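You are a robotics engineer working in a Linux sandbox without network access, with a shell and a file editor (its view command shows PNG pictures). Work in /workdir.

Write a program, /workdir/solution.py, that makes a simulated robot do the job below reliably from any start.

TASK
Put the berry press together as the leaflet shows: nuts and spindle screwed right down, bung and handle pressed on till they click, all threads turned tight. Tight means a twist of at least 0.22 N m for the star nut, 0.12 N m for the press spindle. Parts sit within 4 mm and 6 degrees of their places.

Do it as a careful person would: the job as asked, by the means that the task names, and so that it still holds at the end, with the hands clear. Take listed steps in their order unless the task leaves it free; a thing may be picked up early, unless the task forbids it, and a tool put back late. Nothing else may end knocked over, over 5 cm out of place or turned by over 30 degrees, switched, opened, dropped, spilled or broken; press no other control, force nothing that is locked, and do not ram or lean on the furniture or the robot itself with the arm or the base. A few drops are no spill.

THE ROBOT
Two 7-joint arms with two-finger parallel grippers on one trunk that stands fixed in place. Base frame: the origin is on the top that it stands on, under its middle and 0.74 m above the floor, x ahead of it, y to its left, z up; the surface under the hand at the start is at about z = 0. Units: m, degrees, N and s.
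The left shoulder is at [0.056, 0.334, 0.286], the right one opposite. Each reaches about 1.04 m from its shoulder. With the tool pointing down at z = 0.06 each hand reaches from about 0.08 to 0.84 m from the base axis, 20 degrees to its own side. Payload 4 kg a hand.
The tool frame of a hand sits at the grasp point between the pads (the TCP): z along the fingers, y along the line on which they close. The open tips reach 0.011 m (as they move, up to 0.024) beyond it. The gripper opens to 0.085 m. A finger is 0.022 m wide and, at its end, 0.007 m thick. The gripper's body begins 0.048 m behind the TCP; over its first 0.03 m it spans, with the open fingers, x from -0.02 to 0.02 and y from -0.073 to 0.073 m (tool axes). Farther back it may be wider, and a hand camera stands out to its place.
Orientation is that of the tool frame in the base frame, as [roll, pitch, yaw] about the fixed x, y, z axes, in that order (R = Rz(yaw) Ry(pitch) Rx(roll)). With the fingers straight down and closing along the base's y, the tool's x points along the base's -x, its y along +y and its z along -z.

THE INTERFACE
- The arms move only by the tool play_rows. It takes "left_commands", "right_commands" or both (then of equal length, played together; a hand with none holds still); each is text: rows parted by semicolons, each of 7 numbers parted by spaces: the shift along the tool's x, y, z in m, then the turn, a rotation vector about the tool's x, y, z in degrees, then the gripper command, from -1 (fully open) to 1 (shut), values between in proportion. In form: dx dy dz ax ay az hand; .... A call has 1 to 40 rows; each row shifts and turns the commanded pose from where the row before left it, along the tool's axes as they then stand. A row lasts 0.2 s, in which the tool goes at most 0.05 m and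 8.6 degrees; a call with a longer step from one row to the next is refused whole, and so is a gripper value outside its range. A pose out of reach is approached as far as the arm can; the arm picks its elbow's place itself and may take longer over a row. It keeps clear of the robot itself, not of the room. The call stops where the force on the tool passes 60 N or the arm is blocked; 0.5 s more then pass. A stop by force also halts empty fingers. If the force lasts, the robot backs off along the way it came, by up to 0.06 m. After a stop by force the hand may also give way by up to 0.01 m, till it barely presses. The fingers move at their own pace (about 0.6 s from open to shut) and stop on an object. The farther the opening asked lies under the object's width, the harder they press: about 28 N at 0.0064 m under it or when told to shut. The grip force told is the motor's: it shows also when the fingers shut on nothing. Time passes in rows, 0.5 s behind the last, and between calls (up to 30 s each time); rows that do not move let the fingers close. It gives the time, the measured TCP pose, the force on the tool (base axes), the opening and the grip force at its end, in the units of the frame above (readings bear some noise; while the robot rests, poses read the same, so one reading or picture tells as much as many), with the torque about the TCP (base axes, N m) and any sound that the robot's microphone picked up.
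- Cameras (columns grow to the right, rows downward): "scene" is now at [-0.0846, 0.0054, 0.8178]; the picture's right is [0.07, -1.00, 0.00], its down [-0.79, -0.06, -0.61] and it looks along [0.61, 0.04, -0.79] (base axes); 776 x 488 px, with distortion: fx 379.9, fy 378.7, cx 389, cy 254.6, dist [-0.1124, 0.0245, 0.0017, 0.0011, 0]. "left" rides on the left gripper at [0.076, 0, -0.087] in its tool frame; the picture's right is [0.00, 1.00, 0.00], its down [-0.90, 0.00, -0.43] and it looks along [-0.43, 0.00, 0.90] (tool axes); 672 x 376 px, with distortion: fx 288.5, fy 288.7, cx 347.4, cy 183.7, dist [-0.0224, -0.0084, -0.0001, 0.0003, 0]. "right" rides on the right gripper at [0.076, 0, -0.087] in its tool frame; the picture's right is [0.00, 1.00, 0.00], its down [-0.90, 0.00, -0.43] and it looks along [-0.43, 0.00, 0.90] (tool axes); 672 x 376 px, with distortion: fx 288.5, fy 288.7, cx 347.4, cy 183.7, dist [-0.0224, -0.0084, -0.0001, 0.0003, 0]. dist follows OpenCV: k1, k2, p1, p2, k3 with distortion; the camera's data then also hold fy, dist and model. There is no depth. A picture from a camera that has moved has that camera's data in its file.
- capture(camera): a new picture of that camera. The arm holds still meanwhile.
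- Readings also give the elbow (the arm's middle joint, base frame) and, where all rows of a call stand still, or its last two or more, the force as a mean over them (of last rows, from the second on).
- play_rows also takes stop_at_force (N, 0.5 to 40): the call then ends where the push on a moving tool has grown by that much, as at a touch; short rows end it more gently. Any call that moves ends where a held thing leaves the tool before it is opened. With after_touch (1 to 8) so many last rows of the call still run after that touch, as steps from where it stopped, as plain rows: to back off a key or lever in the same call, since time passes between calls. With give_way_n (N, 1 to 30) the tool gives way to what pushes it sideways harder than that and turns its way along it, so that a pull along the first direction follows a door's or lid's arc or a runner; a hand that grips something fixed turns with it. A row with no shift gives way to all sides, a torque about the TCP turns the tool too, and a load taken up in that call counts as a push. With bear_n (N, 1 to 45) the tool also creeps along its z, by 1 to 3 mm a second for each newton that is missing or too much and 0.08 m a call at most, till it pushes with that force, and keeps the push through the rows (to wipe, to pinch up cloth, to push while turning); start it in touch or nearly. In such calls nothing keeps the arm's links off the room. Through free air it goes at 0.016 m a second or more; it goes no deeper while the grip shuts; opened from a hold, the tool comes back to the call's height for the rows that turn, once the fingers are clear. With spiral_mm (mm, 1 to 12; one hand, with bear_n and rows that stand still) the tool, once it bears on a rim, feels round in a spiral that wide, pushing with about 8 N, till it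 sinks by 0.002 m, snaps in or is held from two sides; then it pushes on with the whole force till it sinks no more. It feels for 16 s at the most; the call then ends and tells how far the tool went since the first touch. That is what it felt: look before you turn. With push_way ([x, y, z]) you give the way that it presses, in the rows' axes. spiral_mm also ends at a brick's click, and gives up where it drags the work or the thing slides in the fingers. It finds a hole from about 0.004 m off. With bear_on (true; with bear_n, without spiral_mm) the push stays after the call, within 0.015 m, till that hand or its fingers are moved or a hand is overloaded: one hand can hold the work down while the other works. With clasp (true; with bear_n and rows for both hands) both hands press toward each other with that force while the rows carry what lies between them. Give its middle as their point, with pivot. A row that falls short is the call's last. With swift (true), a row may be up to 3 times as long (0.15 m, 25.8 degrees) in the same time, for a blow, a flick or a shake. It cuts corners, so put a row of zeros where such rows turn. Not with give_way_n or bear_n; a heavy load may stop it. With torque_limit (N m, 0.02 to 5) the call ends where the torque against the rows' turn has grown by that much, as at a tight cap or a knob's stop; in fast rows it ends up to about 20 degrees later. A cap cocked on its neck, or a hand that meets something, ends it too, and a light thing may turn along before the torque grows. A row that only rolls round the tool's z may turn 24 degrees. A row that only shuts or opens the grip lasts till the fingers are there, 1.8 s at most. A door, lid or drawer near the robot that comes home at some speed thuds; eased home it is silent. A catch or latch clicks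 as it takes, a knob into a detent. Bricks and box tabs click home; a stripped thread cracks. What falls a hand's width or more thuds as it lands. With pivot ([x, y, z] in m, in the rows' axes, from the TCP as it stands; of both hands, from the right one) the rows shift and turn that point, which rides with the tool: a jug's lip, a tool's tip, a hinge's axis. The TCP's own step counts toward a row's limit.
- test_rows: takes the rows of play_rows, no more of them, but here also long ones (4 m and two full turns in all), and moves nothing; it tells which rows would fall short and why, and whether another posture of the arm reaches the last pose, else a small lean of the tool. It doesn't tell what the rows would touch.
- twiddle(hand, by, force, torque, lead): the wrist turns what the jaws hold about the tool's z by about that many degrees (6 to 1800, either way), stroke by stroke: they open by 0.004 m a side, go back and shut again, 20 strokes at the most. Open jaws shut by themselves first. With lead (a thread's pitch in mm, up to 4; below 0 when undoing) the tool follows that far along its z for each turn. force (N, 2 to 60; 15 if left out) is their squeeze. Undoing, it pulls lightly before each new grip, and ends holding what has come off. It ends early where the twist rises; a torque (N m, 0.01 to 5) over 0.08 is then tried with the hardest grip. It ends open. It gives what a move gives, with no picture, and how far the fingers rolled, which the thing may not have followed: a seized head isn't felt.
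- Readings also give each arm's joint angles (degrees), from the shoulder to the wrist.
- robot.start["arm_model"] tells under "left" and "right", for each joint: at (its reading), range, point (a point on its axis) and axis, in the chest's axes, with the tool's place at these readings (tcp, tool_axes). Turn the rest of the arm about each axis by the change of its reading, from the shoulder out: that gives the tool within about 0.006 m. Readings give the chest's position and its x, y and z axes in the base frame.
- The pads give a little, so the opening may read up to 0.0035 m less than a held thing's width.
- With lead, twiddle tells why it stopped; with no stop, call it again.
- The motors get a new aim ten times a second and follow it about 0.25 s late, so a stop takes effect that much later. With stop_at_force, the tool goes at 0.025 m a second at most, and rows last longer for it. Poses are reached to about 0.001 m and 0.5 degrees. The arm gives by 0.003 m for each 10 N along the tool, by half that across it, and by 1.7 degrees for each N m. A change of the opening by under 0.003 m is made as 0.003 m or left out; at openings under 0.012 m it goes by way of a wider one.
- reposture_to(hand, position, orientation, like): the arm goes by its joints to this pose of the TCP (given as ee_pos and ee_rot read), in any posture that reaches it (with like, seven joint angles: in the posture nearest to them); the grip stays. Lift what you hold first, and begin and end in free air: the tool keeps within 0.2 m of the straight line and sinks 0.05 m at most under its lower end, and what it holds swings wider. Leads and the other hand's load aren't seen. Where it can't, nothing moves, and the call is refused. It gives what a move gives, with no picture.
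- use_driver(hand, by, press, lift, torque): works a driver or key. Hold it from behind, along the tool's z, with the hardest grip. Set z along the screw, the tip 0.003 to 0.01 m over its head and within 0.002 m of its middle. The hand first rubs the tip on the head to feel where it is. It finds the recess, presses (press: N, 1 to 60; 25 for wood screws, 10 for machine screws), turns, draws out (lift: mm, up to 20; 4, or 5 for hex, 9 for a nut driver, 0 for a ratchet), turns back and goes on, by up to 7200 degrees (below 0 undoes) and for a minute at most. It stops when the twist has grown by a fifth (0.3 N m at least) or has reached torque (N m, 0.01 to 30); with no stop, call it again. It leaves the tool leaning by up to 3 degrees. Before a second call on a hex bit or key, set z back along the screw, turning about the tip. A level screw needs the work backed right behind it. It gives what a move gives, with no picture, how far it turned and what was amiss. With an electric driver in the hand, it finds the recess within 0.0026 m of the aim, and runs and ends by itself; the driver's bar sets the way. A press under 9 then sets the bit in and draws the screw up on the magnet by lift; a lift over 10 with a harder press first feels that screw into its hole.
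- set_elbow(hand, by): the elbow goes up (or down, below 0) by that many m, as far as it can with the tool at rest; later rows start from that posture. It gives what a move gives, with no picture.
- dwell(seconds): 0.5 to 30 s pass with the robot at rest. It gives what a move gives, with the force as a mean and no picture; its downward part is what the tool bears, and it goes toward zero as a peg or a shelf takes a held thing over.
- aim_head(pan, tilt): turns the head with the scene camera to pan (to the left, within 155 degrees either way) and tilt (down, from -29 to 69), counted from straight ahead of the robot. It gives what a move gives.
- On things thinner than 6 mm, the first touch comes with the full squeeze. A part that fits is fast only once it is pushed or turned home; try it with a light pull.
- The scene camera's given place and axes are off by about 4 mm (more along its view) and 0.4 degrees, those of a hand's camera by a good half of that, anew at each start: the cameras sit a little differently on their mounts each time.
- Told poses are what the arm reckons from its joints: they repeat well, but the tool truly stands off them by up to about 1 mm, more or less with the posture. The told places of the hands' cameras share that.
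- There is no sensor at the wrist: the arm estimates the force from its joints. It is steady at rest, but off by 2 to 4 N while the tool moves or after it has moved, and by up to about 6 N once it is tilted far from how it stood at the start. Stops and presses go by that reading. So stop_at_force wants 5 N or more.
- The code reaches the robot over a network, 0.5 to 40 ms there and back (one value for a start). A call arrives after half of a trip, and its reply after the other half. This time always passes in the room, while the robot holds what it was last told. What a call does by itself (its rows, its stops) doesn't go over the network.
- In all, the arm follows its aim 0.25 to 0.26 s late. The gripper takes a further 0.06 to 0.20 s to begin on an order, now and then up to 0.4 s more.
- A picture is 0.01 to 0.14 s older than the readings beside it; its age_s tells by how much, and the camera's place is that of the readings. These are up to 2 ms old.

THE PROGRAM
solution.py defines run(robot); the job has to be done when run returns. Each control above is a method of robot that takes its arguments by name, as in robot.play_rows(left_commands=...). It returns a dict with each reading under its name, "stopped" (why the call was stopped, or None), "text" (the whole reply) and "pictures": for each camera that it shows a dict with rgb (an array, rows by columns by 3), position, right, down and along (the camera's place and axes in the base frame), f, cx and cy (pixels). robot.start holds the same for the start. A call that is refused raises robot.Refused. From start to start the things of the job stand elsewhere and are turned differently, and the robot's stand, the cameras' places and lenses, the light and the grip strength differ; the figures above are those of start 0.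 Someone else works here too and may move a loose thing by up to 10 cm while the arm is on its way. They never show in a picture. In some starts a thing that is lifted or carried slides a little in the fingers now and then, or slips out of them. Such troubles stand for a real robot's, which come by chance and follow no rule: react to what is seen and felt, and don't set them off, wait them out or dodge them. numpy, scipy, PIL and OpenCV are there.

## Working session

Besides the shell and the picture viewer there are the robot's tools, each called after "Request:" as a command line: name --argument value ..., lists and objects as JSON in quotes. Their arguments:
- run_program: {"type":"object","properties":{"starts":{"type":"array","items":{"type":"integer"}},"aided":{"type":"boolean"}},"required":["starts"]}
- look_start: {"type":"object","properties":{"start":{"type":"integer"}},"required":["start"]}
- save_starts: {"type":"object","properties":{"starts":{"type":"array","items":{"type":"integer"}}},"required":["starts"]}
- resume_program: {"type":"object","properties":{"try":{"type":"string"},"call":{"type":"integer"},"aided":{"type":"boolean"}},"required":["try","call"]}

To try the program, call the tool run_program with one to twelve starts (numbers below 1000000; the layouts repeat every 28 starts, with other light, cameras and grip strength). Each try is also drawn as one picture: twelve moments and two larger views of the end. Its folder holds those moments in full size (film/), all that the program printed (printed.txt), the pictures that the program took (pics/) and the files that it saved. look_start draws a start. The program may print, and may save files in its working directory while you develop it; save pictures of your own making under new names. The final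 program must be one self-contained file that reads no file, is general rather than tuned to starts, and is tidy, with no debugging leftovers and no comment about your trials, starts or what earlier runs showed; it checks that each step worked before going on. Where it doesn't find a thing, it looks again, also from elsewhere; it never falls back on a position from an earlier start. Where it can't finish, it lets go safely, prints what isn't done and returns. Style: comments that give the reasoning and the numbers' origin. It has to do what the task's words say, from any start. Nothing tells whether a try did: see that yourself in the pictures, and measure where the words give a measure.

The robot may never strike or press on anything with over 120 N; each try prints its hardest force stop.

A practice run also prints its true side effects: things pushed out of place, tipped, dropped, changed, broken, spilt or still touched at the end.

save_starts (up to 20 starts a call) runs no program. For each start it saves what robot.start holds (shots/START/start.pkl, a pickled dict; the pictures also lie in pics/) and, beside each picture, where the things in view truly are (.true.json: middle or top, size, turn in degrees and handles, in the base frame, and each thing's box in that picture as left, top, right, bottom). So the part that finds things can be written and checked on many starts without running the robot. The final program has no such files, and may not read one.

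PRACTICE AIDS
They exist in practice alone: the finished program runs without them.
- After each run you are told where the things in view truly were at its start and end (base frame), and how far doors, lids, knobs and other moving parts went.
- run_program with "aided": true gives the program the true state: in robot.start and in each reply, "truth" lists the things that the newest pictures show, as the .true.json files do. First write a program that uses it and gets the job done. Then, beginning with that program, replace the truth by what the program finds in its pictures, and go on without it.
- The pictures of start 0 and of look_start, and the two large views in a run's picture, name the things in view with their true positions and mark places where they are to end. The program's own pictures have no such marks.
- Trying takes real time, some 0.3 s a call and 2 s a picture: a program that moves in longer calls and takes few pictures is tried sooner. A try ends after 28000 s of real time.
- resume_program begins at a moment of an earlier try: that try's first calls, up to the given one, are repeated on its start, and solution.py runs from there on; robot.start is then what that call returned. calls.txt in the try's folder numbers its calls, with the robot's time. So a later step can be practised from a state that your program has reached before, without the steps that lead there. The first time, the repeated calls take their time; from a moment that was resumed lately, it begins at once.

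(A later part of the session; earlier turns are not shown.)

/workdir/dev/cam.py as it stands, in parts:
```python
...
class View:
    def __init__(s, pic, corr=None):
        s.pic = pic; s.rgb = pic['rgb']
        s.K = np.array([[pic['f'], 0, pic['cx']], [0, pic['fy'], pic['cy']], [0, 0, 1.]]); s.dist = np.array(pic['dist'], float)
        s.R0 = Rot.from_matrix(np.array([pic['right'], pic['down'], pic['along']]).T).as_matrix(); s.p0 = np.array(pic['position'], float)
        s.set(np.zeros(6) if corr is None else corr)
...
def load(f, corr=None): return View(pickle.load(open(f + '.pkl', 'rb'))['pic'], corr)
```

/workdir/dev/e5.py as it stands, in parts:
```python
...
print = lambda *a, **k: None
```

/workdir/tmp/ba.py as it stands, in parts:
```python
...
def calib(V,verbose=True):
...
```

```bash
cd /workdir; cat > tmp/c2.py <<'E'
import sys,glob,json; sys.path.insert(0,'dev')
from cam import *
np.set_printoptions(linewidth=200,suppress=True,precision=2)
L=pickle.load(open('runs/008_start0/log.pkl','rb'))
for h,pic,p,R,pic2,p2,R2,g in L:
    v=View(pic); v2=View(pic2)
    R0=np.array([[0,-.9028,-.4301],[1,0,0],[0,-.4301,.9028]])
    print(h,(R.T@(v.p-p))*1000,np.degrees(Rot.from_matrix(R0.T@R.T@v.R).as_rotvec()),'|',(R2.T@(v2.p-p2))*1000,'moved',(v2.p-v.p)*1000,(p2-p)*1000,np.degrees(Rot.from_matrix(v.R.T@v2.R).magnitude()).round(2),pic['age_s'],g, cv2.phaseCorrelate(pic['rgb'][:220].mean(2),pic2['rgb'][:220].mean(2))[0].__repr__()[:0], np.array(cv2.phaseCorrelate(pic['rgb'][:220].mean(2),pic2['rgb'][:220].mean(2))[0]))
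E
python3 tmp/c2.py
```

```text
left [ 75.63   0.59 -86.49] [0.04 0.04 0.04] | [ 75.73   0.54 -86.48] moved [-0.1  0.3  0.3] [0.  0.2 0.3] 0.06 0.029 0.0852  [0.57 0.48]
left [ 75.2    0.25 -86.16] [-0.07  0.    0.12] | [ 75.16   0.1  -86.16] moved [ 0.4 -0.3  0.2] [ 0.5 -0.4  0.2] 0.07 0.02 0.0852  [1.13 0.62]
left [ 75.08  -0.1  -86.33] [-0.14  0.02  0.08] | [ 75.08  -0.1  -86.43] moved [-0.1  0.1  0.2] [-0.1  0.1  0.1] 0.03 0.026 0.0852  [0.57 0.38]
left [ 75.53  -0.53 -86.61] [-0.06 -0.05  0.05] | [ 75.57  -0.76 -86.67] moved [ 0.3 -0.3 -0.1] [ 0.1 -0.3 -0.1] 0.19 0.018 0.0852  [0.56 0.28]
left [ 76.16  -0.33 -86.3 ] [ 0.05 -0.11  0.08] | [ 76.27  -0.33 -86.17] moved [-0.1  0.  -0.1] [-0.2  0.1 -0.1] 0.09 0.021 0.0852  [0.77 0.65]
left [ 75.91   0.13 -86.43] [0.09 0.   0.11] | [ 75.98   0.14 -86.33] moved [ 0.4  0.3 -0.1] [0.2 0.1 0. ] 0.17 0.036 0.0852  [0.75 1.11]
left [ 74.74  -0.02 -86.91] [-0.05 -0.03  0.08] | [ 74.7   -0.02 -86.82] moved [-0.1  0.  -0.1] [-0.1  0.   0. ] 0.0 0.043 0.0852  [0.47 0.48]
left [ 75.64   0.65 -86.49] [-0.01 -0.01  0.12] | [ 75.57   0.57 -86.51] moved [-0.2 -0.1  0.2] [-0.4 -0.1  0. ] 0.14 0.034 0.0852  [0.67 1.56]
left [ 75.64  -0.58 -86.56] [-0.06 -0.11  0.03] | [ 75.56  -0.63 -86.54] moved [-0.1 -0.1 -0.1] [ 0.   0.  -0.1] 0.05 0.027 0.0852  [0.6  0.49]
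right [ 76.15   0.09 -87.1 ] [0.02 0.1  0.13] | [ 76.21   0.24 -86.98] moved [ 0.  -0.3 -0.2] [-0.1 -0.3 -0.2] 0.04 0.03 0.0852  [0.67 0.69]
right [ 76.03   0.12 -86.83] [ 0.08 -0.08  0.08] | [ 76.05  -0.39 -86.9 ] moved [-0.5 -0.6  0.7] [ 0.1 -0.1  0.5] 0.23 0.022 0.0852  [0.18 0.12]
right [ 75.82  -0.48 -86.83] [ 0.1  -0.07  0.07] | [ 75.92  -0.57 -86.8 ] moved [-0.2  0.   0.2] [-0.1  0.   0.1] 0.06 0.024 0.0852  [0.39 0.51]
right [ 75.67  -0.13 -86.89] [-0.05 -0.09  0.1 ] | [ 75.55  -0.54 -87.11] moved [ 0.   1.2 -0.3] [ 0.   0.5 -0.4] 0.25 0.049 0.0852  [ 0.43 -0.15]
right [ 75.49   0.11 -87.16] [-0.05 -0.07  0.  ] | [ 75.56   0.2  -87.03] moved [ 0.   0.1 -0.1] [ 0.   0.  -0.1] 0.07 0.05 0.0852  [0.46 0.85]
right [ 75.63   0.38 -87.3 ] [-0.02  0.02  0.04] | [ 75.68   0.62 -87.17] moved [ 0.4 -0.3 -0.9] [ 0.2 -0.3 -0.9] 0.21 0.042 0.0852  [-0.05  1.31]
right [ 75.71  -0.34 -86.95] [ 0.02 -0.04  0.06] | [ 75.74  -0.44 -87.05] moved [0.  0.1 0. ] [ 0.1  0.1 -0.1] 0.03 0.048 0.0852  [0.58 0.65]
right [ 75.95   0.06 -87.09] [0.07 0.04 0.08] | [ 76.     0.09 -87.03] moved [ 0.4 -0.2 -0.1] [ 0.3 -0.2 -0.2] 0.14 0.039 0.0852  [0.64 1.  ]
```

```bash
cd /workdir; cat > tmp/c3.py <<'E'
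import sys,glob,json; sys.path.insert(0,'dev'); sys.path.insert(0,'tmp')
from cam import *
from ba import calib
np.set_printoptions(linewidth=200,suppress=True,precision=2)
L=pickle.load(open('runs/008_start0/log.pkl','rb'))
R0=Rot.from_matrix(np.array([[0,-.9028,-.4301],[1,0,0],[0,-.4301,.9028]])).as_matrix(); C=np.array([.0757,0,-.0867])
for hand in('left','right'):
  for mode in('early','told','tcp_pos','tcp_all'):
    V=[]
    for h,pic,p,R,pic2,p2,R2,g in L:
        if h!=hand: continue
        v=View(pic if mode=='early' else pic2)
        if mode=='tcp_all': v.R0=R2@R0
        if mode[:3]=='tcp': v.p0=p2+v.R0@R0.T@C
        V.append(v)
    print(hand,mode,end=' '); calib(V)
E
python3 tmp/c3.py
```

```text
left early 1983 994 med before 0.30 after 0.24 [-1.18 -0.32 -1.23] [-0.05  0.21 -0.38] sd [0.23 0.24 1.05 0.03 0.04 0.09]
left told 1872 965 med before 0.29 after 0.22 [-1.46  0.13  0.36] [ 0.05  0.26 -0.48] sd [0.24 0.26 1.06 0.03 0.04 0.09]
left tcp_pos 1872 963 med before 0.29 after 0.20 [-2.05  0.23 -0.13] [ 0.02  0.31 -0.43] sd [0.23 0.25 1.07 0.03 0.04 0.09]
left tcp_all 1872 965 med before 0.26 after 0.20 [-1.85 -0.01  3.04] [ 0.03  0.26 -0.16] sd [0.22 0.25 1.05 0.03 0.04 0.09]
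right early 1690 936 med before 0.66 after 0.20 [-1.01 -1.11  0.61] [-0.12  0.01 -0.04] sd [0.17 0.24 0.89 0.04 0.03 0.09]
right told 1691 999 med before 0.52 after 0.18 [-0.9  -0.77 -2.61] [-0.12  0.02  0.05] sd [0.22 0.25 0.94 0.04 0.04 0.1 ]
right tcp_pos 1691 999 med before 0.57 after 0.17 [-0.64 -0.32 -1.19] [-0.06 -0.05  0.27] sd [0.17 0.24 0.88 0.03 0.03 0.1 ]
right tcp_all 1691 999 med before 0.59 after 0.21 [-0.84  0.37 -4.6 ] [-0.04 -0.05  0.45] sd [0.23 0.26 1.02 0.04 0.04 0.1 ]
```

```bash
cd /workdir; cat > dev/g0.py <<'E'
import math
import cv2
import numpy as np
from scipy.spatial.transform import Rotation

MM = 0.001
X, Y, Z = np.eye(3)
def unit(v):
    v = np.asarray(v, float)
    return v / np.maximum(np.linalg.norm(v, axis=-1, keepdims=True), 1e-12)
def turn(axis, degrees):
    return Rotation.from_rotvec(np.multiply.outer(np.radians(degrees), axis)).as_matrix()
def pose(R=np.eye(3), p=(0, 0, 0)):
    R, p = np.asarray(R, float), np.asarray(p, float)
    T = np.zeros(np.broadcast_shapes(R.shape[:-2], p.shape[:-1]) + (4, 4))
    T[..., :3, :3], T[..., :3, 3], T[..., 3, 3] = R, p, 1
    return T
def inverse(T):
    Rt = np.swapaxes(T[..., :3, :3], -1, -2)
    return pose(Rt, -(Rt @ T[..., :3, 3:])[..., 0])
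def apply(T, P):
    return np.asarray(P) @ np.swapaxes(T[..., :3, :3], -1, -2) + T[..., None, :3, 3]
def twist(v):
    return pose(Rotation.from_rotvec(v[3:]).as_matrix(), v[:3])

class Solid:
    def __init__(self, z0, z1, r=None, bore=0, outline=None, at=(0, 0, 0), along_x=False, r1=None, rims=(0, 1), sides=True):
        self.z0, self.z1, self.bore, self.rims, self.sides = z0 * MM, z1 * MM, bore * MM, rims, sides
        self.T = pose(turn(Y, 90) if along_x else np.eye(3), np.array(at) * MM)
        self.round = outline is None
        if self.round:
            self.r0, self.r1 = r * MM, (r if r1 is None else r1) * MM
        else:
            self.outline = np.array(outline, float) * MM
            d = unit(np.roll(self.outline, -1, 0) - self.outline)
            self.normals = np.c_[d[:, 1], -d[:, 0]]
            self.offsets = (self.normals[:, None] * self.outline).sum(2).max(1)
    def distance(self, P):
        P = (P - self.T[:3, 3]) @ self.T[:3, :3]
        z = P[..., 2]; rho = np.hypot(P[..., 0], P[..., 1])
        if self.round:
            side = rho - self.r0 - (self.r1 - self.r0) * np.clip((z - self.z0) / (self.z1 - self.z0), 0, 1)
        else:
            side = (P[..., :2] @ self.normals.T - self.offsets).max(-1)
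        if self.bore: side = np.maximum(side, self.bore - rho)
        end = np.maximum(self.z0 - z, z - self.z1)
        return np.where((side > 0) & (end > 0), np.hypot(side, end), np.maximum(side, end))
    def edges(self, eye, step):
        out = []
        def line(a, b):
            n = max(1, round(np.linalg.norm(b - a) / step - 1e-3))
            out.append((a + np.outer((np.arange(n) + .5) / n, b - a), np.tile(unit(b - a), (n, 1))))
        def circle(r, z):
            a = np.linspace(0, 2 * np.pi, max(12, round(2 * np.pi * r / step)), endpoint=False)
            out.append((np.c_[r * np.cos(a), r * np.sin(a), z + 0 * a], np.c_[-np.sin(a), np.cos(a), 0 * a]))
        for k in self.rims:
            z = (self.z0, self.z1)[k]
            if self.round: circle((self.r0, self.r1)[k], z)
            else:
                for a, b in zip(self.outline, np.roll(self.outline, -1, 0)): line(np.r_[a, z], np.r_[b, z])
            if self.bore: circle(self.bore, z)
        e = (eye - self.T[:3, 3]) @ self.T[:3, :3]
        if self.sides and self.round and math.hypot(*e[:2]) > 1.2 * self.r0:
            for s in (-1, 1):
                a = math.atan2(e[1], e[0]) + s * math.acos(self.r0 / math.hypot(*e[:2]))
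                u = np.array([math.cos(a), math.sin(a), 0])
                line(u * self.r0 + self.z0 * Z, u * self.r1 + self.z1 * Z)
        elif self.sides and not self.round:
            facing = ((e[:2] - self.outline) * self.normals).sum(1) > 0
            for a in self.outline[facing != np.roll(facing, 1)]: line(np.r_[a, self.z0], np.r_[a, self.z1])
        if not out: return np.zeros((0, 3)), np.zeros((0, 3))
        P, D = (np.concatenate(v) for v in zip(*out))
        return apply(self.T, P), D @ self.T[:3, :3].T
class Shape:
    def __init__(self, solids, step=2): self.solids = solids; self.step = step * MM
    def distance(self, P): return np.min([s.distance(P) for s in self.solids], 0)
    def alledges(self, eye): return [np.concatenate(v) for v in zip(*[s.edges(eye, self.step) for s in self.solids])]
    def visible(self, eye, P):
        t = np.r_[0, np.geomspace(1, 130, 36)] * MM
        return self.distance(P[:, None] + unit(eye - P)[:, None] * t[:, None]).min(1) > -0.15 * MM

CAMR = Rotation.from_matrix([[0, -.9028, -.4301], [1, 0, 0], [0, -.4301, .9028]]).as_matrix()
CAMT = pose(CAMR, [.0757, 0, -.0867])
class View:
    def __init__(self, pic, T=None):
        self.rgb = pic['rgb']; self.K = np.array([[pic['f'], 0, pic['cx']], [0, pic['fy'], pic['cy']], [0, 0, 1.]]); self.dist = np.array(pic['dist'], float)
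        self.T = pose(Rotation.from_matrix(np.array([pic['right'], pic['down'], pic['along']]).T).as_matrix(), pic['position']) if T is None else T
        self.tone = cv2.GaussianBlur(255 * (self.rgb.astype(np.float32) / 255) ** 0.7, (0, 0), 0.6)
    def project(self, P):
        c = (P - self.T[:3, 3]) @ self.T[:3, :3]; z = np.maximum(c[..., 2], 1e-3)
        x, y = c[..., 0] / z, c[..., 1] / z
        k1, k2, p1, p2, _ = self.dist; r = np.minimum(x * x + y * y, 2.5); g = 1 + r * (k1 + r * k2)
        return np.stack([self.K[0, 0] * (x * g + 2 * p1 * x * y + p2 * (r + 2 * x * x)) + self.K[0, 2], self.K[1, 1] * (y * g + p1 * (r + 2 * y * y) + 2 * p2 * x * y) + self.K[1, 2]], -1)
    def sample(self, img, uv):
        m = uv.reshape(len(uv), -1, 2).astype(np.float32)
        return cv2.remap(img, m, None, cv2.INTER_LINEAR, borderMode=cv2.BORDER_REPLICATE).reshape(uv.shape[:-1] + img.shape[2:])
    def profile(self, P, D, reach):
        uv = self.project(P); t = unit(self.project(P + D * 1e-4) - uv); n = np.c_[-t[:, 1], t[:, 0]]
        s = np.arange(-2 * reach - 2, 2 * reach + 3) / 2
        v = self.sample(self.tone, uv[:, None, None] + n[:, None, None] * s[:, None, None] + t[:, None, None] * np.array([-1, 0, 1])[:, None]).mean(2)
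        return uv, n, s[1:-1], np.linalg.norm(v[:, 2:] - v[:, :-2], axis=2)
def peaks(s, g, reach):
    c = g[:, 1:-1]; ok = (c >= g[:, :-2]) & (c > g[:, 2:])
    w = np.where(ok, c / (c + 15) * np.exp(-0.5 * (s[1:-1] / (0.6 * reach)) ** 2), 0)
    i = w.argmax(1); k = np.arange(len(g)); a, b, d = g[k, i], g[k, i + 1], g[k, i + 2]
    off = s[i + 1] + 0.25 * (a - d) / np.minimum(a - 2 * b + d, -1e-6) * (w[k, i] > 0)
    return off, np.where(w[k, i] > 0, b * b / (b * b + 100), 0)
E
cat > tmp/fing3.py <<'E'
exec(open('dev/g0.py').read())
import pickle
from scipy.optimize import least_squares
np.set_printoptions(linewidth=200,suppress=True,precision=2)
def pad_edges(G):
    y0,th,w,zt,wt,zc,zb=np.array(G)*MM; P=[];D=[]
    for s in(-1,1):
        for a,b in (((wt,y0+.001,zt),(wt,y0+th-.001,zt)),((wt*.8,y0,zt),(-wt*.8,y0,zt)),((-w,y0,zc-.002),(-w,y0,zb+.004)),((w,y0+.002,zb),(w,y0+th-.001,zb)),((w,y0+th,zc-.002),(w,y0+th,zb+.002))):
            a=np.array(a)*[1,s,1]; b=np.array(b)*[1,s,1]; n=10
            P.append(a+np.outer((np.arange(n)+.5)/n,b-a)); D.append(np.tile(unit(b-a),(n,1)))
    return np.concatenate(P),np.concatenate(D)
G=np.array([42.6,7.5,11,10.3,9.3,4,-27.2])
V=[]
for s in range(28):
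    st=pickle.load(open(f'shots/{s}/start.pkl','rb'))
    for h in('left','right'): V.append(View(st['pictures'][h],CAMT))
SIG=np.array([.0015]*3+[.003]*3)
def fitone(v,G):
    P,D=pad_edges(G); best=None
    # coarse: shifts
    gx=np.arange(-5,5.1,.5)*MM; cand=np.array([(a,b,c,0,0,0) for a in gx for b in gx for c in(-.003,-.0015,0,.0015,.003)])
    v.T=CAMT; uv,n,s,g=v.profile(P,D,24); g=g/(g+15)
    sc=[]
    for c in cand:
        v.T=CAMT@pose(p=c[:3]); o=((v.project(P)-uv)*n).sum(1); sc.append(g[np.arange(len(g)),np.clip(np.round((o-s[0])*2).astype(int),0,len(s)-1)].mean())
    c=cand[np.argmax(sc)]
    for reach in(3,2,2):
        v.T=CAMT@twist(c); uv,n,s,g=v.profile(P,D,reach); off,w=peaks(s,g,reach)
        def f(c):
            v.T=CAMT@twist(c); return np.r_[np.sqrt(w)*(((v.project(P)-uv)*n).sum(1)-off),c/SIG*0.7]
        c=least_squares(f,c,loss='cauchy',f_scale=0.7,x_scale=SIG).x
    v.T=CAMT@twist(c); return c,uv,n,off,w
for it in range(3):
    F=[fitone(v,G) for v in V]; C=np.array([f[0] for f in F])
    def f(x):
        P,D=pad_edges(x[:7]); o=[]
        for k,(v,(c,uv,n,off,w)) in enumerate(zip(V,F)):
            cc=x[7+6*k:13+6*k]*SIG; v.T=CAMT@twist(cc); o+=[np.sqrt(w)*(((v.project(P)-uv)*n).sum(1)-off),cc/SIG*.7]
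        return np.concatenate(o+[(x[:7]-G)*.1])
    S=np.zeros((106*56+7,7+6*56),bool); S[:,:7]=1
    for k in range(56): S[106*k:106*k+106,7+6*k:13+6*k]=1
    r=least_squares(f,np.r_[G,(C/SIG).ravel()],loss='cauchy',f_scale=.7,jac_sparsity=S,max_nfev=25); G=r.x[:7]; C=r.x[7:].reshape(-1,6)*SIG
    print(G,'mean',C.mean(0)*[1e3,1e3,1e3,57,57,57],'sd',C.std(0)*[1e3,1e3,1e3,57,57,57],np.median(np.abs(r.fun)))
print(C[:2]*[1e3,1e3,1e3,57,57,57])
L=pickle.load(open('runs/008_start0/log.pkl','rb'))
for l in L: print(l[0],fitone(View(l[4],CAMT),G)[0]*[1e3,1e3,1e3,57,57,57])
E
python3 tmp/fing3.py
```

```text
[ 42.77   7.15  10.67  10.45   9.19   4.   -26.89] mean [ 0.34  1.85 -1.73  0.73 -0.02 -0.01] sd [1.62 1.65 2.14 0.47 0.3  0.15] 0.14656888060949677
[ 42.79   7.13  10.65  10.44   9.13   4.   -26.85] mean [ 0.21  1.71 -1.76  0.62  0.01 -0.03] sd [1.43 1.31 2.   0.31 0.12 0.11] 0.11794659142036877
[ 42.8    7.12  10.66  10.43   9.08   4.   -26.83] mean [ 0.28  1.56 -1.57  0.51  0.   -0.03] sd [1.46 1.34 1.91 0.32 0.11 0.11] 0.10955868465688975
[[-1.23  0.67 -0.56  0.53  0.06 -0.  ]
 [-1.62  0.73 -3.67  0.53  0.05  0.05]]
left [-1.22  0.35 -0.5   0.35  0.08  0.02]
left [-1.46  0.53 -0.62  0.47  0.16 -0.04]
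left [-1.23 -0.07 -0.46  0.09  0.04 -0.02]
left [-1.27  0.58 -0.6   0.47  0.08  0.02]
left [-1.36  0.41 -0.53  0.35  0.11 -0.02]
left [-1.24  0.41 -0.56  0.36  0.06 -0.02]
left [-1.24  0.42 -0.52  0.37  0.07  0.03]
left [-1.28  0.49 -0.56  0.43  0.07 -0.  ]
left [-1.37  0.42 -0.52  0.38  0.11 -0.01]
right [-1.58  0.28 -3.56  0.27  0.02  0.05]
right [-1.59  0.48 -3.62  0.37  0.03  0.03]
right [-1.66  0.76 -3.69  0.51  0.05  0.  ]
right [-1.62  0.63 -3.67  0.45  0.05  0.05]
right [-1.64  0.14 -3.57  0.16  0.05  0.02]
right [-1.65  0.64 -3.72  0.45  0.05  0.  ]
right [-1.62  0.39 -3.55  0.33  0.05  0.05]
right [-1.64  0.53 -3.64  0.4   0.06  0.04]
```

```bash
cd /workdir; python3 - <<'E'
s=open('tmp/fing3.py').read()
s=s.replace("y0,th,w,zt,wt,zc,zb=np.array(G)*MM","y0,th,w,zt,wt,xo,zb,sp=np.array(G)*MM; zc=.004")
s=s.replace("a=np.array(a)*[1,s,1]; b=np.array(b)*[1,s,1]; n=10","a=(np.array(a)+[xo,sp*(zt-a[2])/.0375,0])*[1,s,1]; b=(np.array(b)+[xo,sp*(zt-b[2])/.0375,0])*[1,s,1]; n=10")
s=s.replace("G=np.array([42.6,7.5,11,10.3,9.3,4,-27.2])","G=np.array([42.8,7.1,10.7,10.4,9.1,0,-27.,0])")
a=s.index("    def f(x):"); b=s.index("    print(G,'mean'")
s=s[:a]+'''    C0=C-C.mean(0)
    def f(x):
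        P,D=pad_edges(x); o=[]
        for k,(v,(c,uv,n,off,w)) in enumerate(zip(V,F)):
            v.T=CAMT@twist(C0[k]); o+=[np.sqrt(w)*(((v.project(P)-uv)*n).sum(1)-off)]
        return np.concatenate(o+[(x-G)*.01])
    r=least_squares(f,G,loss='cauchy',f_scale=.7); G=r.x
'''+s[b:]
s=s.replace("for it in range(3)","for it in range(5)").replace("for l in L:","for l in L[::3]:")
open('tmp/fing4.py','w').write(s)
E
python3 tmp/fing4.py
```

```text
[ 42.91   6.95  10.83  12.36   8.73  -0.1  -25.21  -0.05] mean [ 0.23  1.59 -1.73  0.52  0.01 -0.03] sd [1.43 1.32 1.93 0.36 0.08 0.11] 0.48151599591300864
[ 42.73   7.05  10.73  12.1    8.69   0.1  -25.14  -0.12] mean [ 0.2   0.32 -0.23  0.17  0.01 -0.03] sd [1.36 1.47 2.21 0.32 0.08 0.11] 0.4543350695434676
[ 42.66   6.87  10.8   11.89   8.65   0.29 -25.38  -0.05] mean [ 0.15  0.13  0.06  0.06  0.01 -0.03] sd [1.34 1.48 2.2  0.31 0.08 0.11] 0.40452912021275045
[ 42.54   6.82  10.78  11.6    8.61   0.52 -25.58  -0.05] mean [ 0.15  0.06  0.04  0.03  0.02 -0.03] sd [1.33 1.47 2.2  0.31 0.09 0.11] 0.40326904510966166
[ 42.39   6.81  10.74  11.26   8.6    0.77 -25.77  -0.04] mean [ 0.14  0.06  0.04  0.03  0.02 -0.03] sd [1.33 1.46 2.19 0.31 0.08 0.11] 0.40202831569132225
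[[-1.23 -0.95  1.43 -0.05  0.06  0.  ]
 [-1.66 -0.92 -1.63 -0.05  0.06  0.03]]
left [-1.29 -1.03  1.44 -0.09  0.1  -0.01]
left [-1.24 -0.78  1.33  0.06  0.08  0.02]
left [-1.24 -0.86  1.39  0.    0.08  0.02]
right [-1.6  -0.96 -1.62 -0.07  0.04  0.05]
right [-1.6  -0.81 -1.66 -0.    0.04  0.04]
right [-1.64 -0.91 -1.59 -0.05  0.06  0.04]
```

```bash
cd /workdir; cat > tmp/meas.py <<'E'
exec(open('dev/g0.py').read())
import pickle,sys
from scipy.optimize import least_squares
np.set_printoptions(linewidth=200,suppress=True,precision=2)
CORR={'L':pose(p=[-1.25e-3,-.9e-3,1.4e-3]),'R':pose(p=[-1.6e-3,-.9e-3,-1.6e-3])}
def lv(n):
    h,run,f=n.split(':'); v=View(pickle.load(open(f'runs/{run}/{f}.pkl','rb'))['pic'])
    v.T=v.T@(CORR[h] if h in CORR else np.eye(4)); v.T0=v.T; return v
def draw(v,sh,T,S=3,pad=12):
    eye=apply(inverse(T),v.T[None,:3,3])[0]; P,D=sh.alledges(eye); uv=v.project(apply(T,P[sh.visible(eye,P)]))
    lo=np.maximum(uv.min(0)-pad,0).astype(int); hi=np.minimum(uv.max(0)+pad,[671,375]).astype(int)
    S=min(6,440/max(hi-lo))
    im=cv2.resize(v.tone[lo[1]:hi[1],lo[0]:hi[0],::-1].astype(np.uint8),None,fx=S,fy=S,interpolation=cv2.INTER_CUBIC)
    for q in uv: cv2.circle(im,tuple(((q-lo+.5)*S-.5).round().astype(int)),1,(0,255,0),-1)
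    return cv2.copyMakeBorder(im,0,450-im.shape[0],0,450-im.shape[1],0)
def measure(make,G,T,names,free=(0,1,2,3,4,5),reaches=(8,6,4,3,2,2,2),fixed=(),vs=.0005):
    V=[lv(n) for n in names]; K=[k for k in G if k not in fixed]; G=dict(G); G0=dict(G); dv=np.zeros((len(V),3))
    for it,reach in enumerate(reaches):
        sh=make(**G); obs=[]
        for v,d in zip(V,dv):
            v.T=v.T0@pose(p=d); eye=apply(inverse(T),v.T[None,:3,3])[0]; P,D=sh.alledges(eye); m=sh.visible(eye,P); uv=v.project(apply(T,P))
            m&=(uv[:,0]>3)&(uv[:,0]<668)&(uv[:,1]>3)&(uv[:,1]<372)&~((uv[:,1]>226)&(np.abs(uv[:,0]-347)>88))
            uv,n,s,g=v.profile(apply(T,P[m]),D[m]@T[:3,:3].T,reach); off,w=peaks(s,g,reach); obs.append((eye,m,uv,n,off,w))
        def f(x):
            tw=np.zeros(6); tw[list(free)]=x[:len(free)]; T2=T@twist(tw); g={**G,**{k:G[k]+1e3*y for k,y in zip(K,x[len(free):])}}; s2=make(**g); o=[]
            d2=x[len(free)+len(K):].reshape(-1,3)
            for v,d,(eye,m,uv,n,off,w) in zip(V,d2,obs):
                v.T=v.T0@pose(p=d); P=s2.alledges(eye)[0]
                if len(P)!=len(m): P=sh.alledges(eye)[0]
                r=((v.project(apply(T2,P[m]))-uv)*n).sum(1)-off; o.append(np.sqrt(w)*r)
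            return np.concatenate(o+[d2.ravel()/vs*2,np.array([g[k]-G0[k] for k in K])*(3 if it<1 else .3),tw*[10,10,10,1,1,1]])
        x=np.r_[np.zeros(len(free)+len(K)),dv.ravel()]; nr=sum(o[1].sum() for o in obs)
        r0=f(x); J=np.array([(f(x+e*1e-7)-r0)/1e-7 for e in np.eye(len(x))]).T; dx=0*x
        for _ in range(8):
            r=r0+J@dx; W=np.ones(len(r)); W[:nr]=1/(1+(r[:nr]/(0.25*reach))**2); dx=-np.linalg.solve(J.T@(J*W[:,None]),J.T@(W*r0))
        x=x+dx; tw=np.zeros(6); tw[list(free)]=x[:len(free)]; T=T@twist(tw); G.update({k:G[k]+1e3*y for k,y in zip(K,x[len(free):])}); dv=x[len(free)+len(K):].reshape(-1,3)
    print(make.__name__,{k:round(float(v),1) for k,v in G.items()},'p',T[:3,3]*1e3,'z',T[:3,2],'yaw %.1f'%np.degrees(math.atan2(T[1,0],T[0,0])),'res %.2f'%np.median(np.abs(r[:nr])))
    for v,d in zip(V,dv): v.T=v.T0@pose(p=d)
    return [draw(v,make(**G),T) for v in V]
def sheet(ims,f='tmp/a.png',c=4):
    while len(ims)%c: ims.append(ims[0]*0)
    cv2.imwrite(f,np.vstack([np.hstack(ims[i:i+c]) for i in range(0,len(ims),c)]))
A='007_start0'; B='005_start0'; C='006_start0'
def flat(x,y,z,yaw=0): return pose(turn(Z,yaw),[x,y,z])
def base(w,yb,ys,yf,wf,h,rt,bt,ht,yo,ro,bo,ho,xr,rr,hr,hf):
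    return Shape([Solid(0,h,outline=[(w,yb),(-w,yb),(-w,ys),(-wf,yf),(wf,yf),(w,ys)],rims=(1,),sides=False),Solid(h,ht,rt,bore=bt,rims=(0,1)),Solid(h,hf,bt,rims=(),sides=False),Solid(h,ho,ro,bore=bo,at=(0,yo,0),rims=(1,)),Solid(h,hr,rr,at=(xr,0,0),rims=(1,)),Solid(h,hr,rr,at=(-xr,0,0),rims=(1,))],3)
def plate(r,h,r2,h2,r3,h3,r2b): return Shape([Solid(0,h,r),Solid(h,h2,r2b,r1=r2),Solid(h2,h3,r3)],3)
def basket(r,b,rb,z0,z1,z2,z3,h): return Shape([Solid(0,h,r,bore=b),Solid(z0,z1,rb,bore=r-1),Solid(z2,z3,rb,bore=r-1)],3)
def ram(r,h,r2,h2): return Shape([Solid(0,h,r),Solid(h,h2,r2)],3)
if __name__=='__main__':
    o=measure(base,dict(w=108,yb=68,ys=-45,yf=-92,wf=22,h=12,rt=64,bt=60,ht=38,yo=-76,ro=13,bo=7,ho=38,xr=85,rr=5,hr=177,hf=16),flat(.443,.031,0,97),[f'L:{C}:Lb1',f'L:{A}:out0',f'L:{A}:out1',f'L:{A}:rod0',f'L:{A}:rod1',f'L:{A}:rod2',f'R:{A}:rodR1',f'L:{C}:Lb3',f'L:{C}:Lb0',f'L:{C}:Lb5',f'R:{B}:base',f'R:{B}:outlet'],free=(0,1,5),reaches=(10,8,6,4,3,2,2,2),fixed=('hf',))[:6]
    o+=measure(plate,dict(r=58,h=3,r2=40,r2b=42,h2=10,r3=11,h3=30),flat(.643,-.177,.009),[f'R:{A}:pla0',f'R:{A}:pla1',f'R:{B}:plate'],free=(0,1))[:2]
    o+=measure(basket,dict(r=50,b=43,rb=51.5,z0=10,z1=20,z2=65,z3=75,h=85),flat(.682,-.336,.009),[f'R:{A}:bas0',f'R:{A}:bas1',f'R:{B}:basket'],free=(0,1))[:2]
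    o+=measure(ram,dict(r=41.5,h=10,r2=11,h2=91),flat(.43,-.251,.009),[f'R:{A}:ram0',f'R:{A}:ram1',f'R:{B}:ram'],free=(0,1))[:2]
    sheet(o)
E
python3 tmp/meas.py
```

```text
base {'w': 107.1, 'yb': 70.9, 'ys': -50.3, 'yf': -93.8, 'wf': 30.1, 'h': 15.9, 'rt': 65.3, 'bt': 65.3, 'ht': 40.3, 'yo': -76.8, 'ro': 13.1, 'bo': 6.1, 'ho': 39.8, 'xr': 85.1, 'rr': 4.9, 'hr': 174.7, 'hf': 16.0} p [443.4  31.3   0. ] z [0. 0. 1.] yaw 96.9 res 0.23
plate {'r': 58.6, 'h': 3.9, 'r2': 39.6, 'r2b': 42.1, 'h2': 7.9, 'r3': 11.1, 'h3': 28.3} p [ 642.79 -177.18    9.  ] z [0. 0. 1.] yaw 0.0 res 0.17
basket {'r': 50.8, 'b': 43.2, 'rb': 51.0, 'z0': 8.0, 'z1': 20.6, 'z2': 61.6, 'z3': 73.8, 'h': 83.9} p [ 681.35 -335.75    9.  ] z [0. 0. 1.] yaw 0.0 res 0.33
ram {'r': 41.8, 'h': 9.8, 'r2': 12.2, 'h2': 89.7} p [ 429.64 -250.81    9.  ] z [0. 0. 1.] yaw 0.0 res 0.18
```

View /workdir/tmp/a.png

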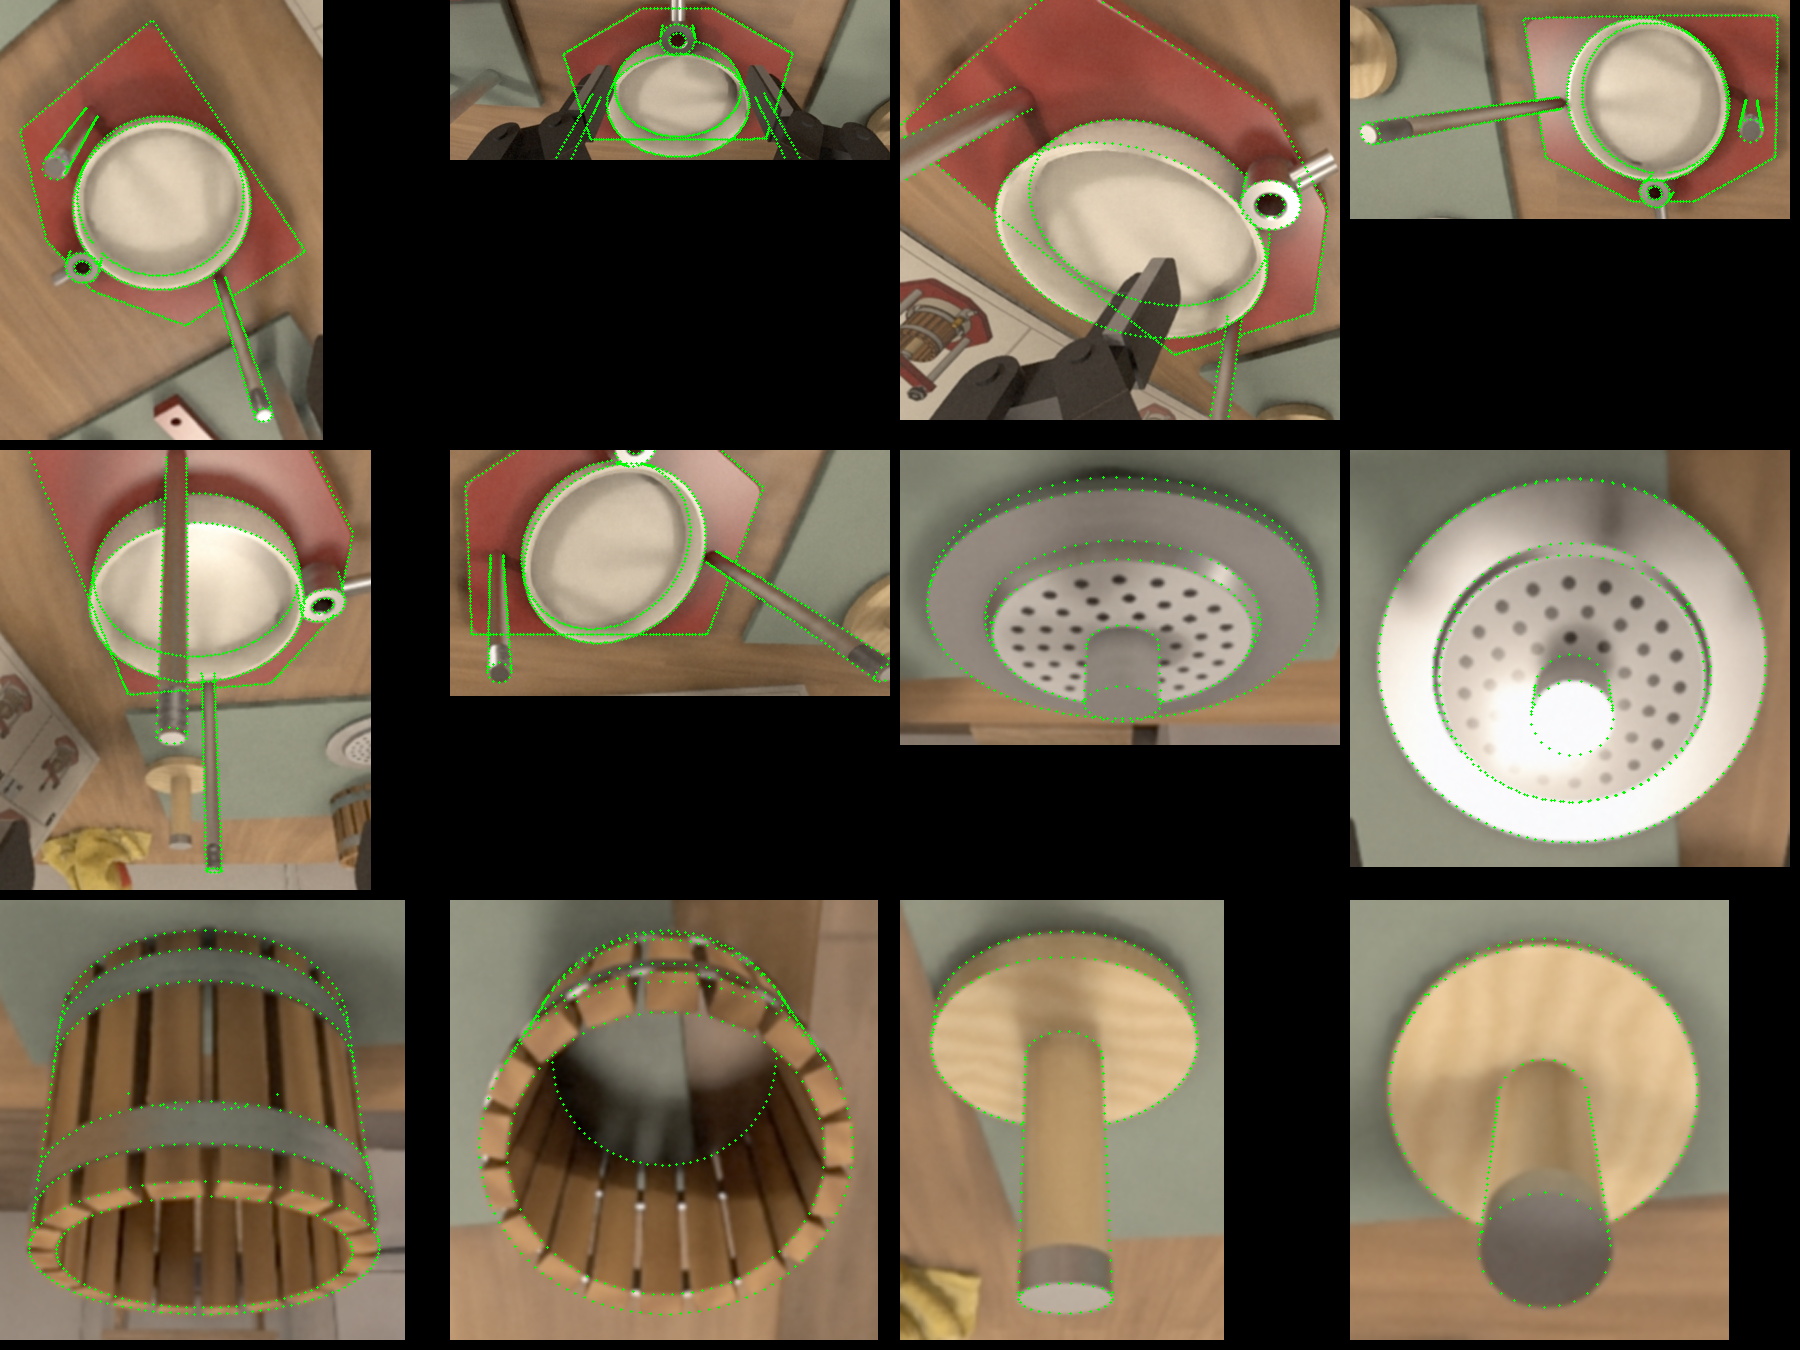

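```bash
cd /workdir; cat > tmp/meas2.py <<'E'
src=open('tmp/meas.py').read().split("if __name__")[0]; exec(src)
def star(R,r):
    a=np.radians(np.arange(36)*10); q=(R+r)/2+(R-r)/2*np.cos(6*a); return np.c_[q*np.cos(a),q*np.sin(a)]
HEX=lambda r: [(r*math.cos(a),r*math.sin(a)) for a in np.radians(np.arange(6)*60)]
def nut(rb,hb,R,r,h,bo): return Shape([Solid(0,hb,rb,bore=bo),Solid(hb,h,outline=star(R,r),bore=bo)],2)
def bung(rp,rt,hp,rf,hf,rh,h): return Shape([Solid(0,hp,rt,r1=rp),Solid(hp,hf,rf),Solid(hf,h,rh)],1.5)
def spindle(r,z1,R,z2,rp,h): return Shape([Solid(0,z1,r),Solid(z1,z2,R),Solid(z2,h,rp)],2)
def handle(R,h,zb,rb,x0,x1,rk,bo): return Shape([Solid(0,15,R,bore=bo,rims=(0,)),Solid(15,h,R,rims=(1,)),Solid(-x0,x0,rb,at=(0,0,zb),along_x=True,rims=()),Solid(x0,x1,rk,at=(0,0,zb),along_x=True),Solid(-x1,-x0,rk,at=(0,0,zb),along_x=True)],2)
def yoke(L,w,h,rn,hn,bn,xh,rh): return Shape([Solid(0,h,outline=[(L,-w),(L,w),(-L,w),(-L,-w)]),Solid(h,hn,rn,bore=bn),Solid(h-.1,h,rh,at=(xh,0,0),rims=(1,),sides=False),Solid(h-.1,h,rh,at=(-xh,0,0),rims=(1,),sides=False)],3)
def sleeve(r,b,h): return Shape([Solid(0,h,r,bore=b)],3)
def lying(c,az,tilt,half):
    R=turn(Z,az)@turn(Y,tilt); return pose(R,np.array(c)-R[:,2]*half)
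o=measure(nut,dict(rb=9.5,hb=8,R=18.5,r=15.8,h=22,bo=4.5),flat(.635,.249,.009,95),[f'L:{A}:nut0',f'L:{A}:nut1',f'L:{A}:nut2',f'L:{B}:nut'],free=(0,1,5))[:2]
D='007_start21'
o+=measure(nut,dict(rb=9.5,hb=8,R=18.5,r=15.8,h=22,bo=4.5),lying((.649,.256,.016),-9,90,.011)@pose(turn(Z,30)),[f'N:{D}:odd{k}' for k in range(4)],reaches=(12,10,8,6,4,3,2,2),vs=.001)[:2]
o+=measure(bung,dict(rp=6,rt=5.5,hp=14,rf=9.5,hf=17,rh=7.5,h=36),lying((.583,.365,.018),51,93,.018),[f'L:{A}:bung0',f'L:{A}:bung1',f'L:{A}:bung2',f'L:{A}:yoke0'],free=(0,1,2,3,4))[:2]
o+=measure(spindle,dict(r=5,z1=58,R=15,z2=75,rp=5,h=92),lying((.437,.423,.021),116,82,.046),[f'L:{A}:spi0',f'L:{A}:spi1',f'L:{A}:spi2'],free=(0,1,2,3,4),reaches=(12,10,8,6,4,3,2,2))[:2]
o+=measure(handle,dict(R=12,h=24,zb=15,rb=4.5,x0=36,x1=52,rk=7.5,bo=5.5),flat(.518,.448,.009,-36),[f'L:{A}:han0',f'L:{A}:han1',f'L:{A}:han2',f'L:{A}:spi1'],free=(0,1,5))[:2]
o+=measure(yoke,dict(L=102,w=15,h=16,rn=11,hn=22,bn=5,xh=85,rh=5.5),flat(.529,.319,.009,97),[f'L:{A}:yoke0',f'L:{A}:yoke1',f'L:{A}:slvt0',f'L:{A}:slvt1'],free=(0,1,5))[:1]
o+=measure(sleeve,dict(r=9.5,b=6,h=132),flat(.436,.231,.009),[f'L:{A}:slvt0',f'L:{A}:slvt1',f'L:{A}:slv0'],free=(0,1))[:1]
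sheet(o)
E
python3 tmp/meas2.py
```

```text
nut {'rb': 11.1, 'hb': 7.3, 'R': 14.4, 'r': 18.7, 'h': 20.8, 'bo': 4.7} p [635.28 248.21   9.  ] z [0. 0. 1.] yaw 95.7 res 0.39
nut {'rb': 9.6, 'hb': 7.8, 'R': 14.1, 'r': 18.3, 'h': 21.4, 'bo': 4.5} p [638.39 258.08  17.76] z [ 0.99 -0.15 -0.  ] yaw 81.8 res 0.32
bung {'rp': 6.7, 'rt': 5.1, 'hp': 13.8, 'rf': 9.3, 'hf': 16.9, 'rh': 7.9, 'h': 35.8} p [573.91 349.45  18.1 ] z [ 0.62  0.78 -0.07] yaw -128.9 res 0.35
spindle {'r': 4.0, 'z1': 60.0, 'R': 12.9, 'z2': 75.2, 'rp': 2.3, 'h': 89.6} p [453.79 381.86  14.86] z [-0.4   0.91  0.11] yaw 116.5 res 0.33
handle {'R': 11.9, 'h': 21.9, 'zb': 13.5, 'rb': 4.8, 'x0': 38.0, 'x1': 50.8, 'rk': 8.2, 'bo': 5.5} p [518.18 447.38   9.  ] z [0. 0. 1.] yaw -36.7 res 0.28
yoke {'L': 101.8, 'w': 14.9, 'h': 15.4, 'rn': 13.0, 'hn': 21.7, 'bn': 7.5, 'xh': 84.9, 'rh': 5.3} p [528.64 319.38   9.  ] z [0. 0. 1.] yaw 96.9 res 0.17
sleeve {'r': 9.5, 'b': 5.3, 'h': 130.7} p [436.1 230.5   9. ] z [0. 0. 1.] yaw 0.0 res 0.15
```

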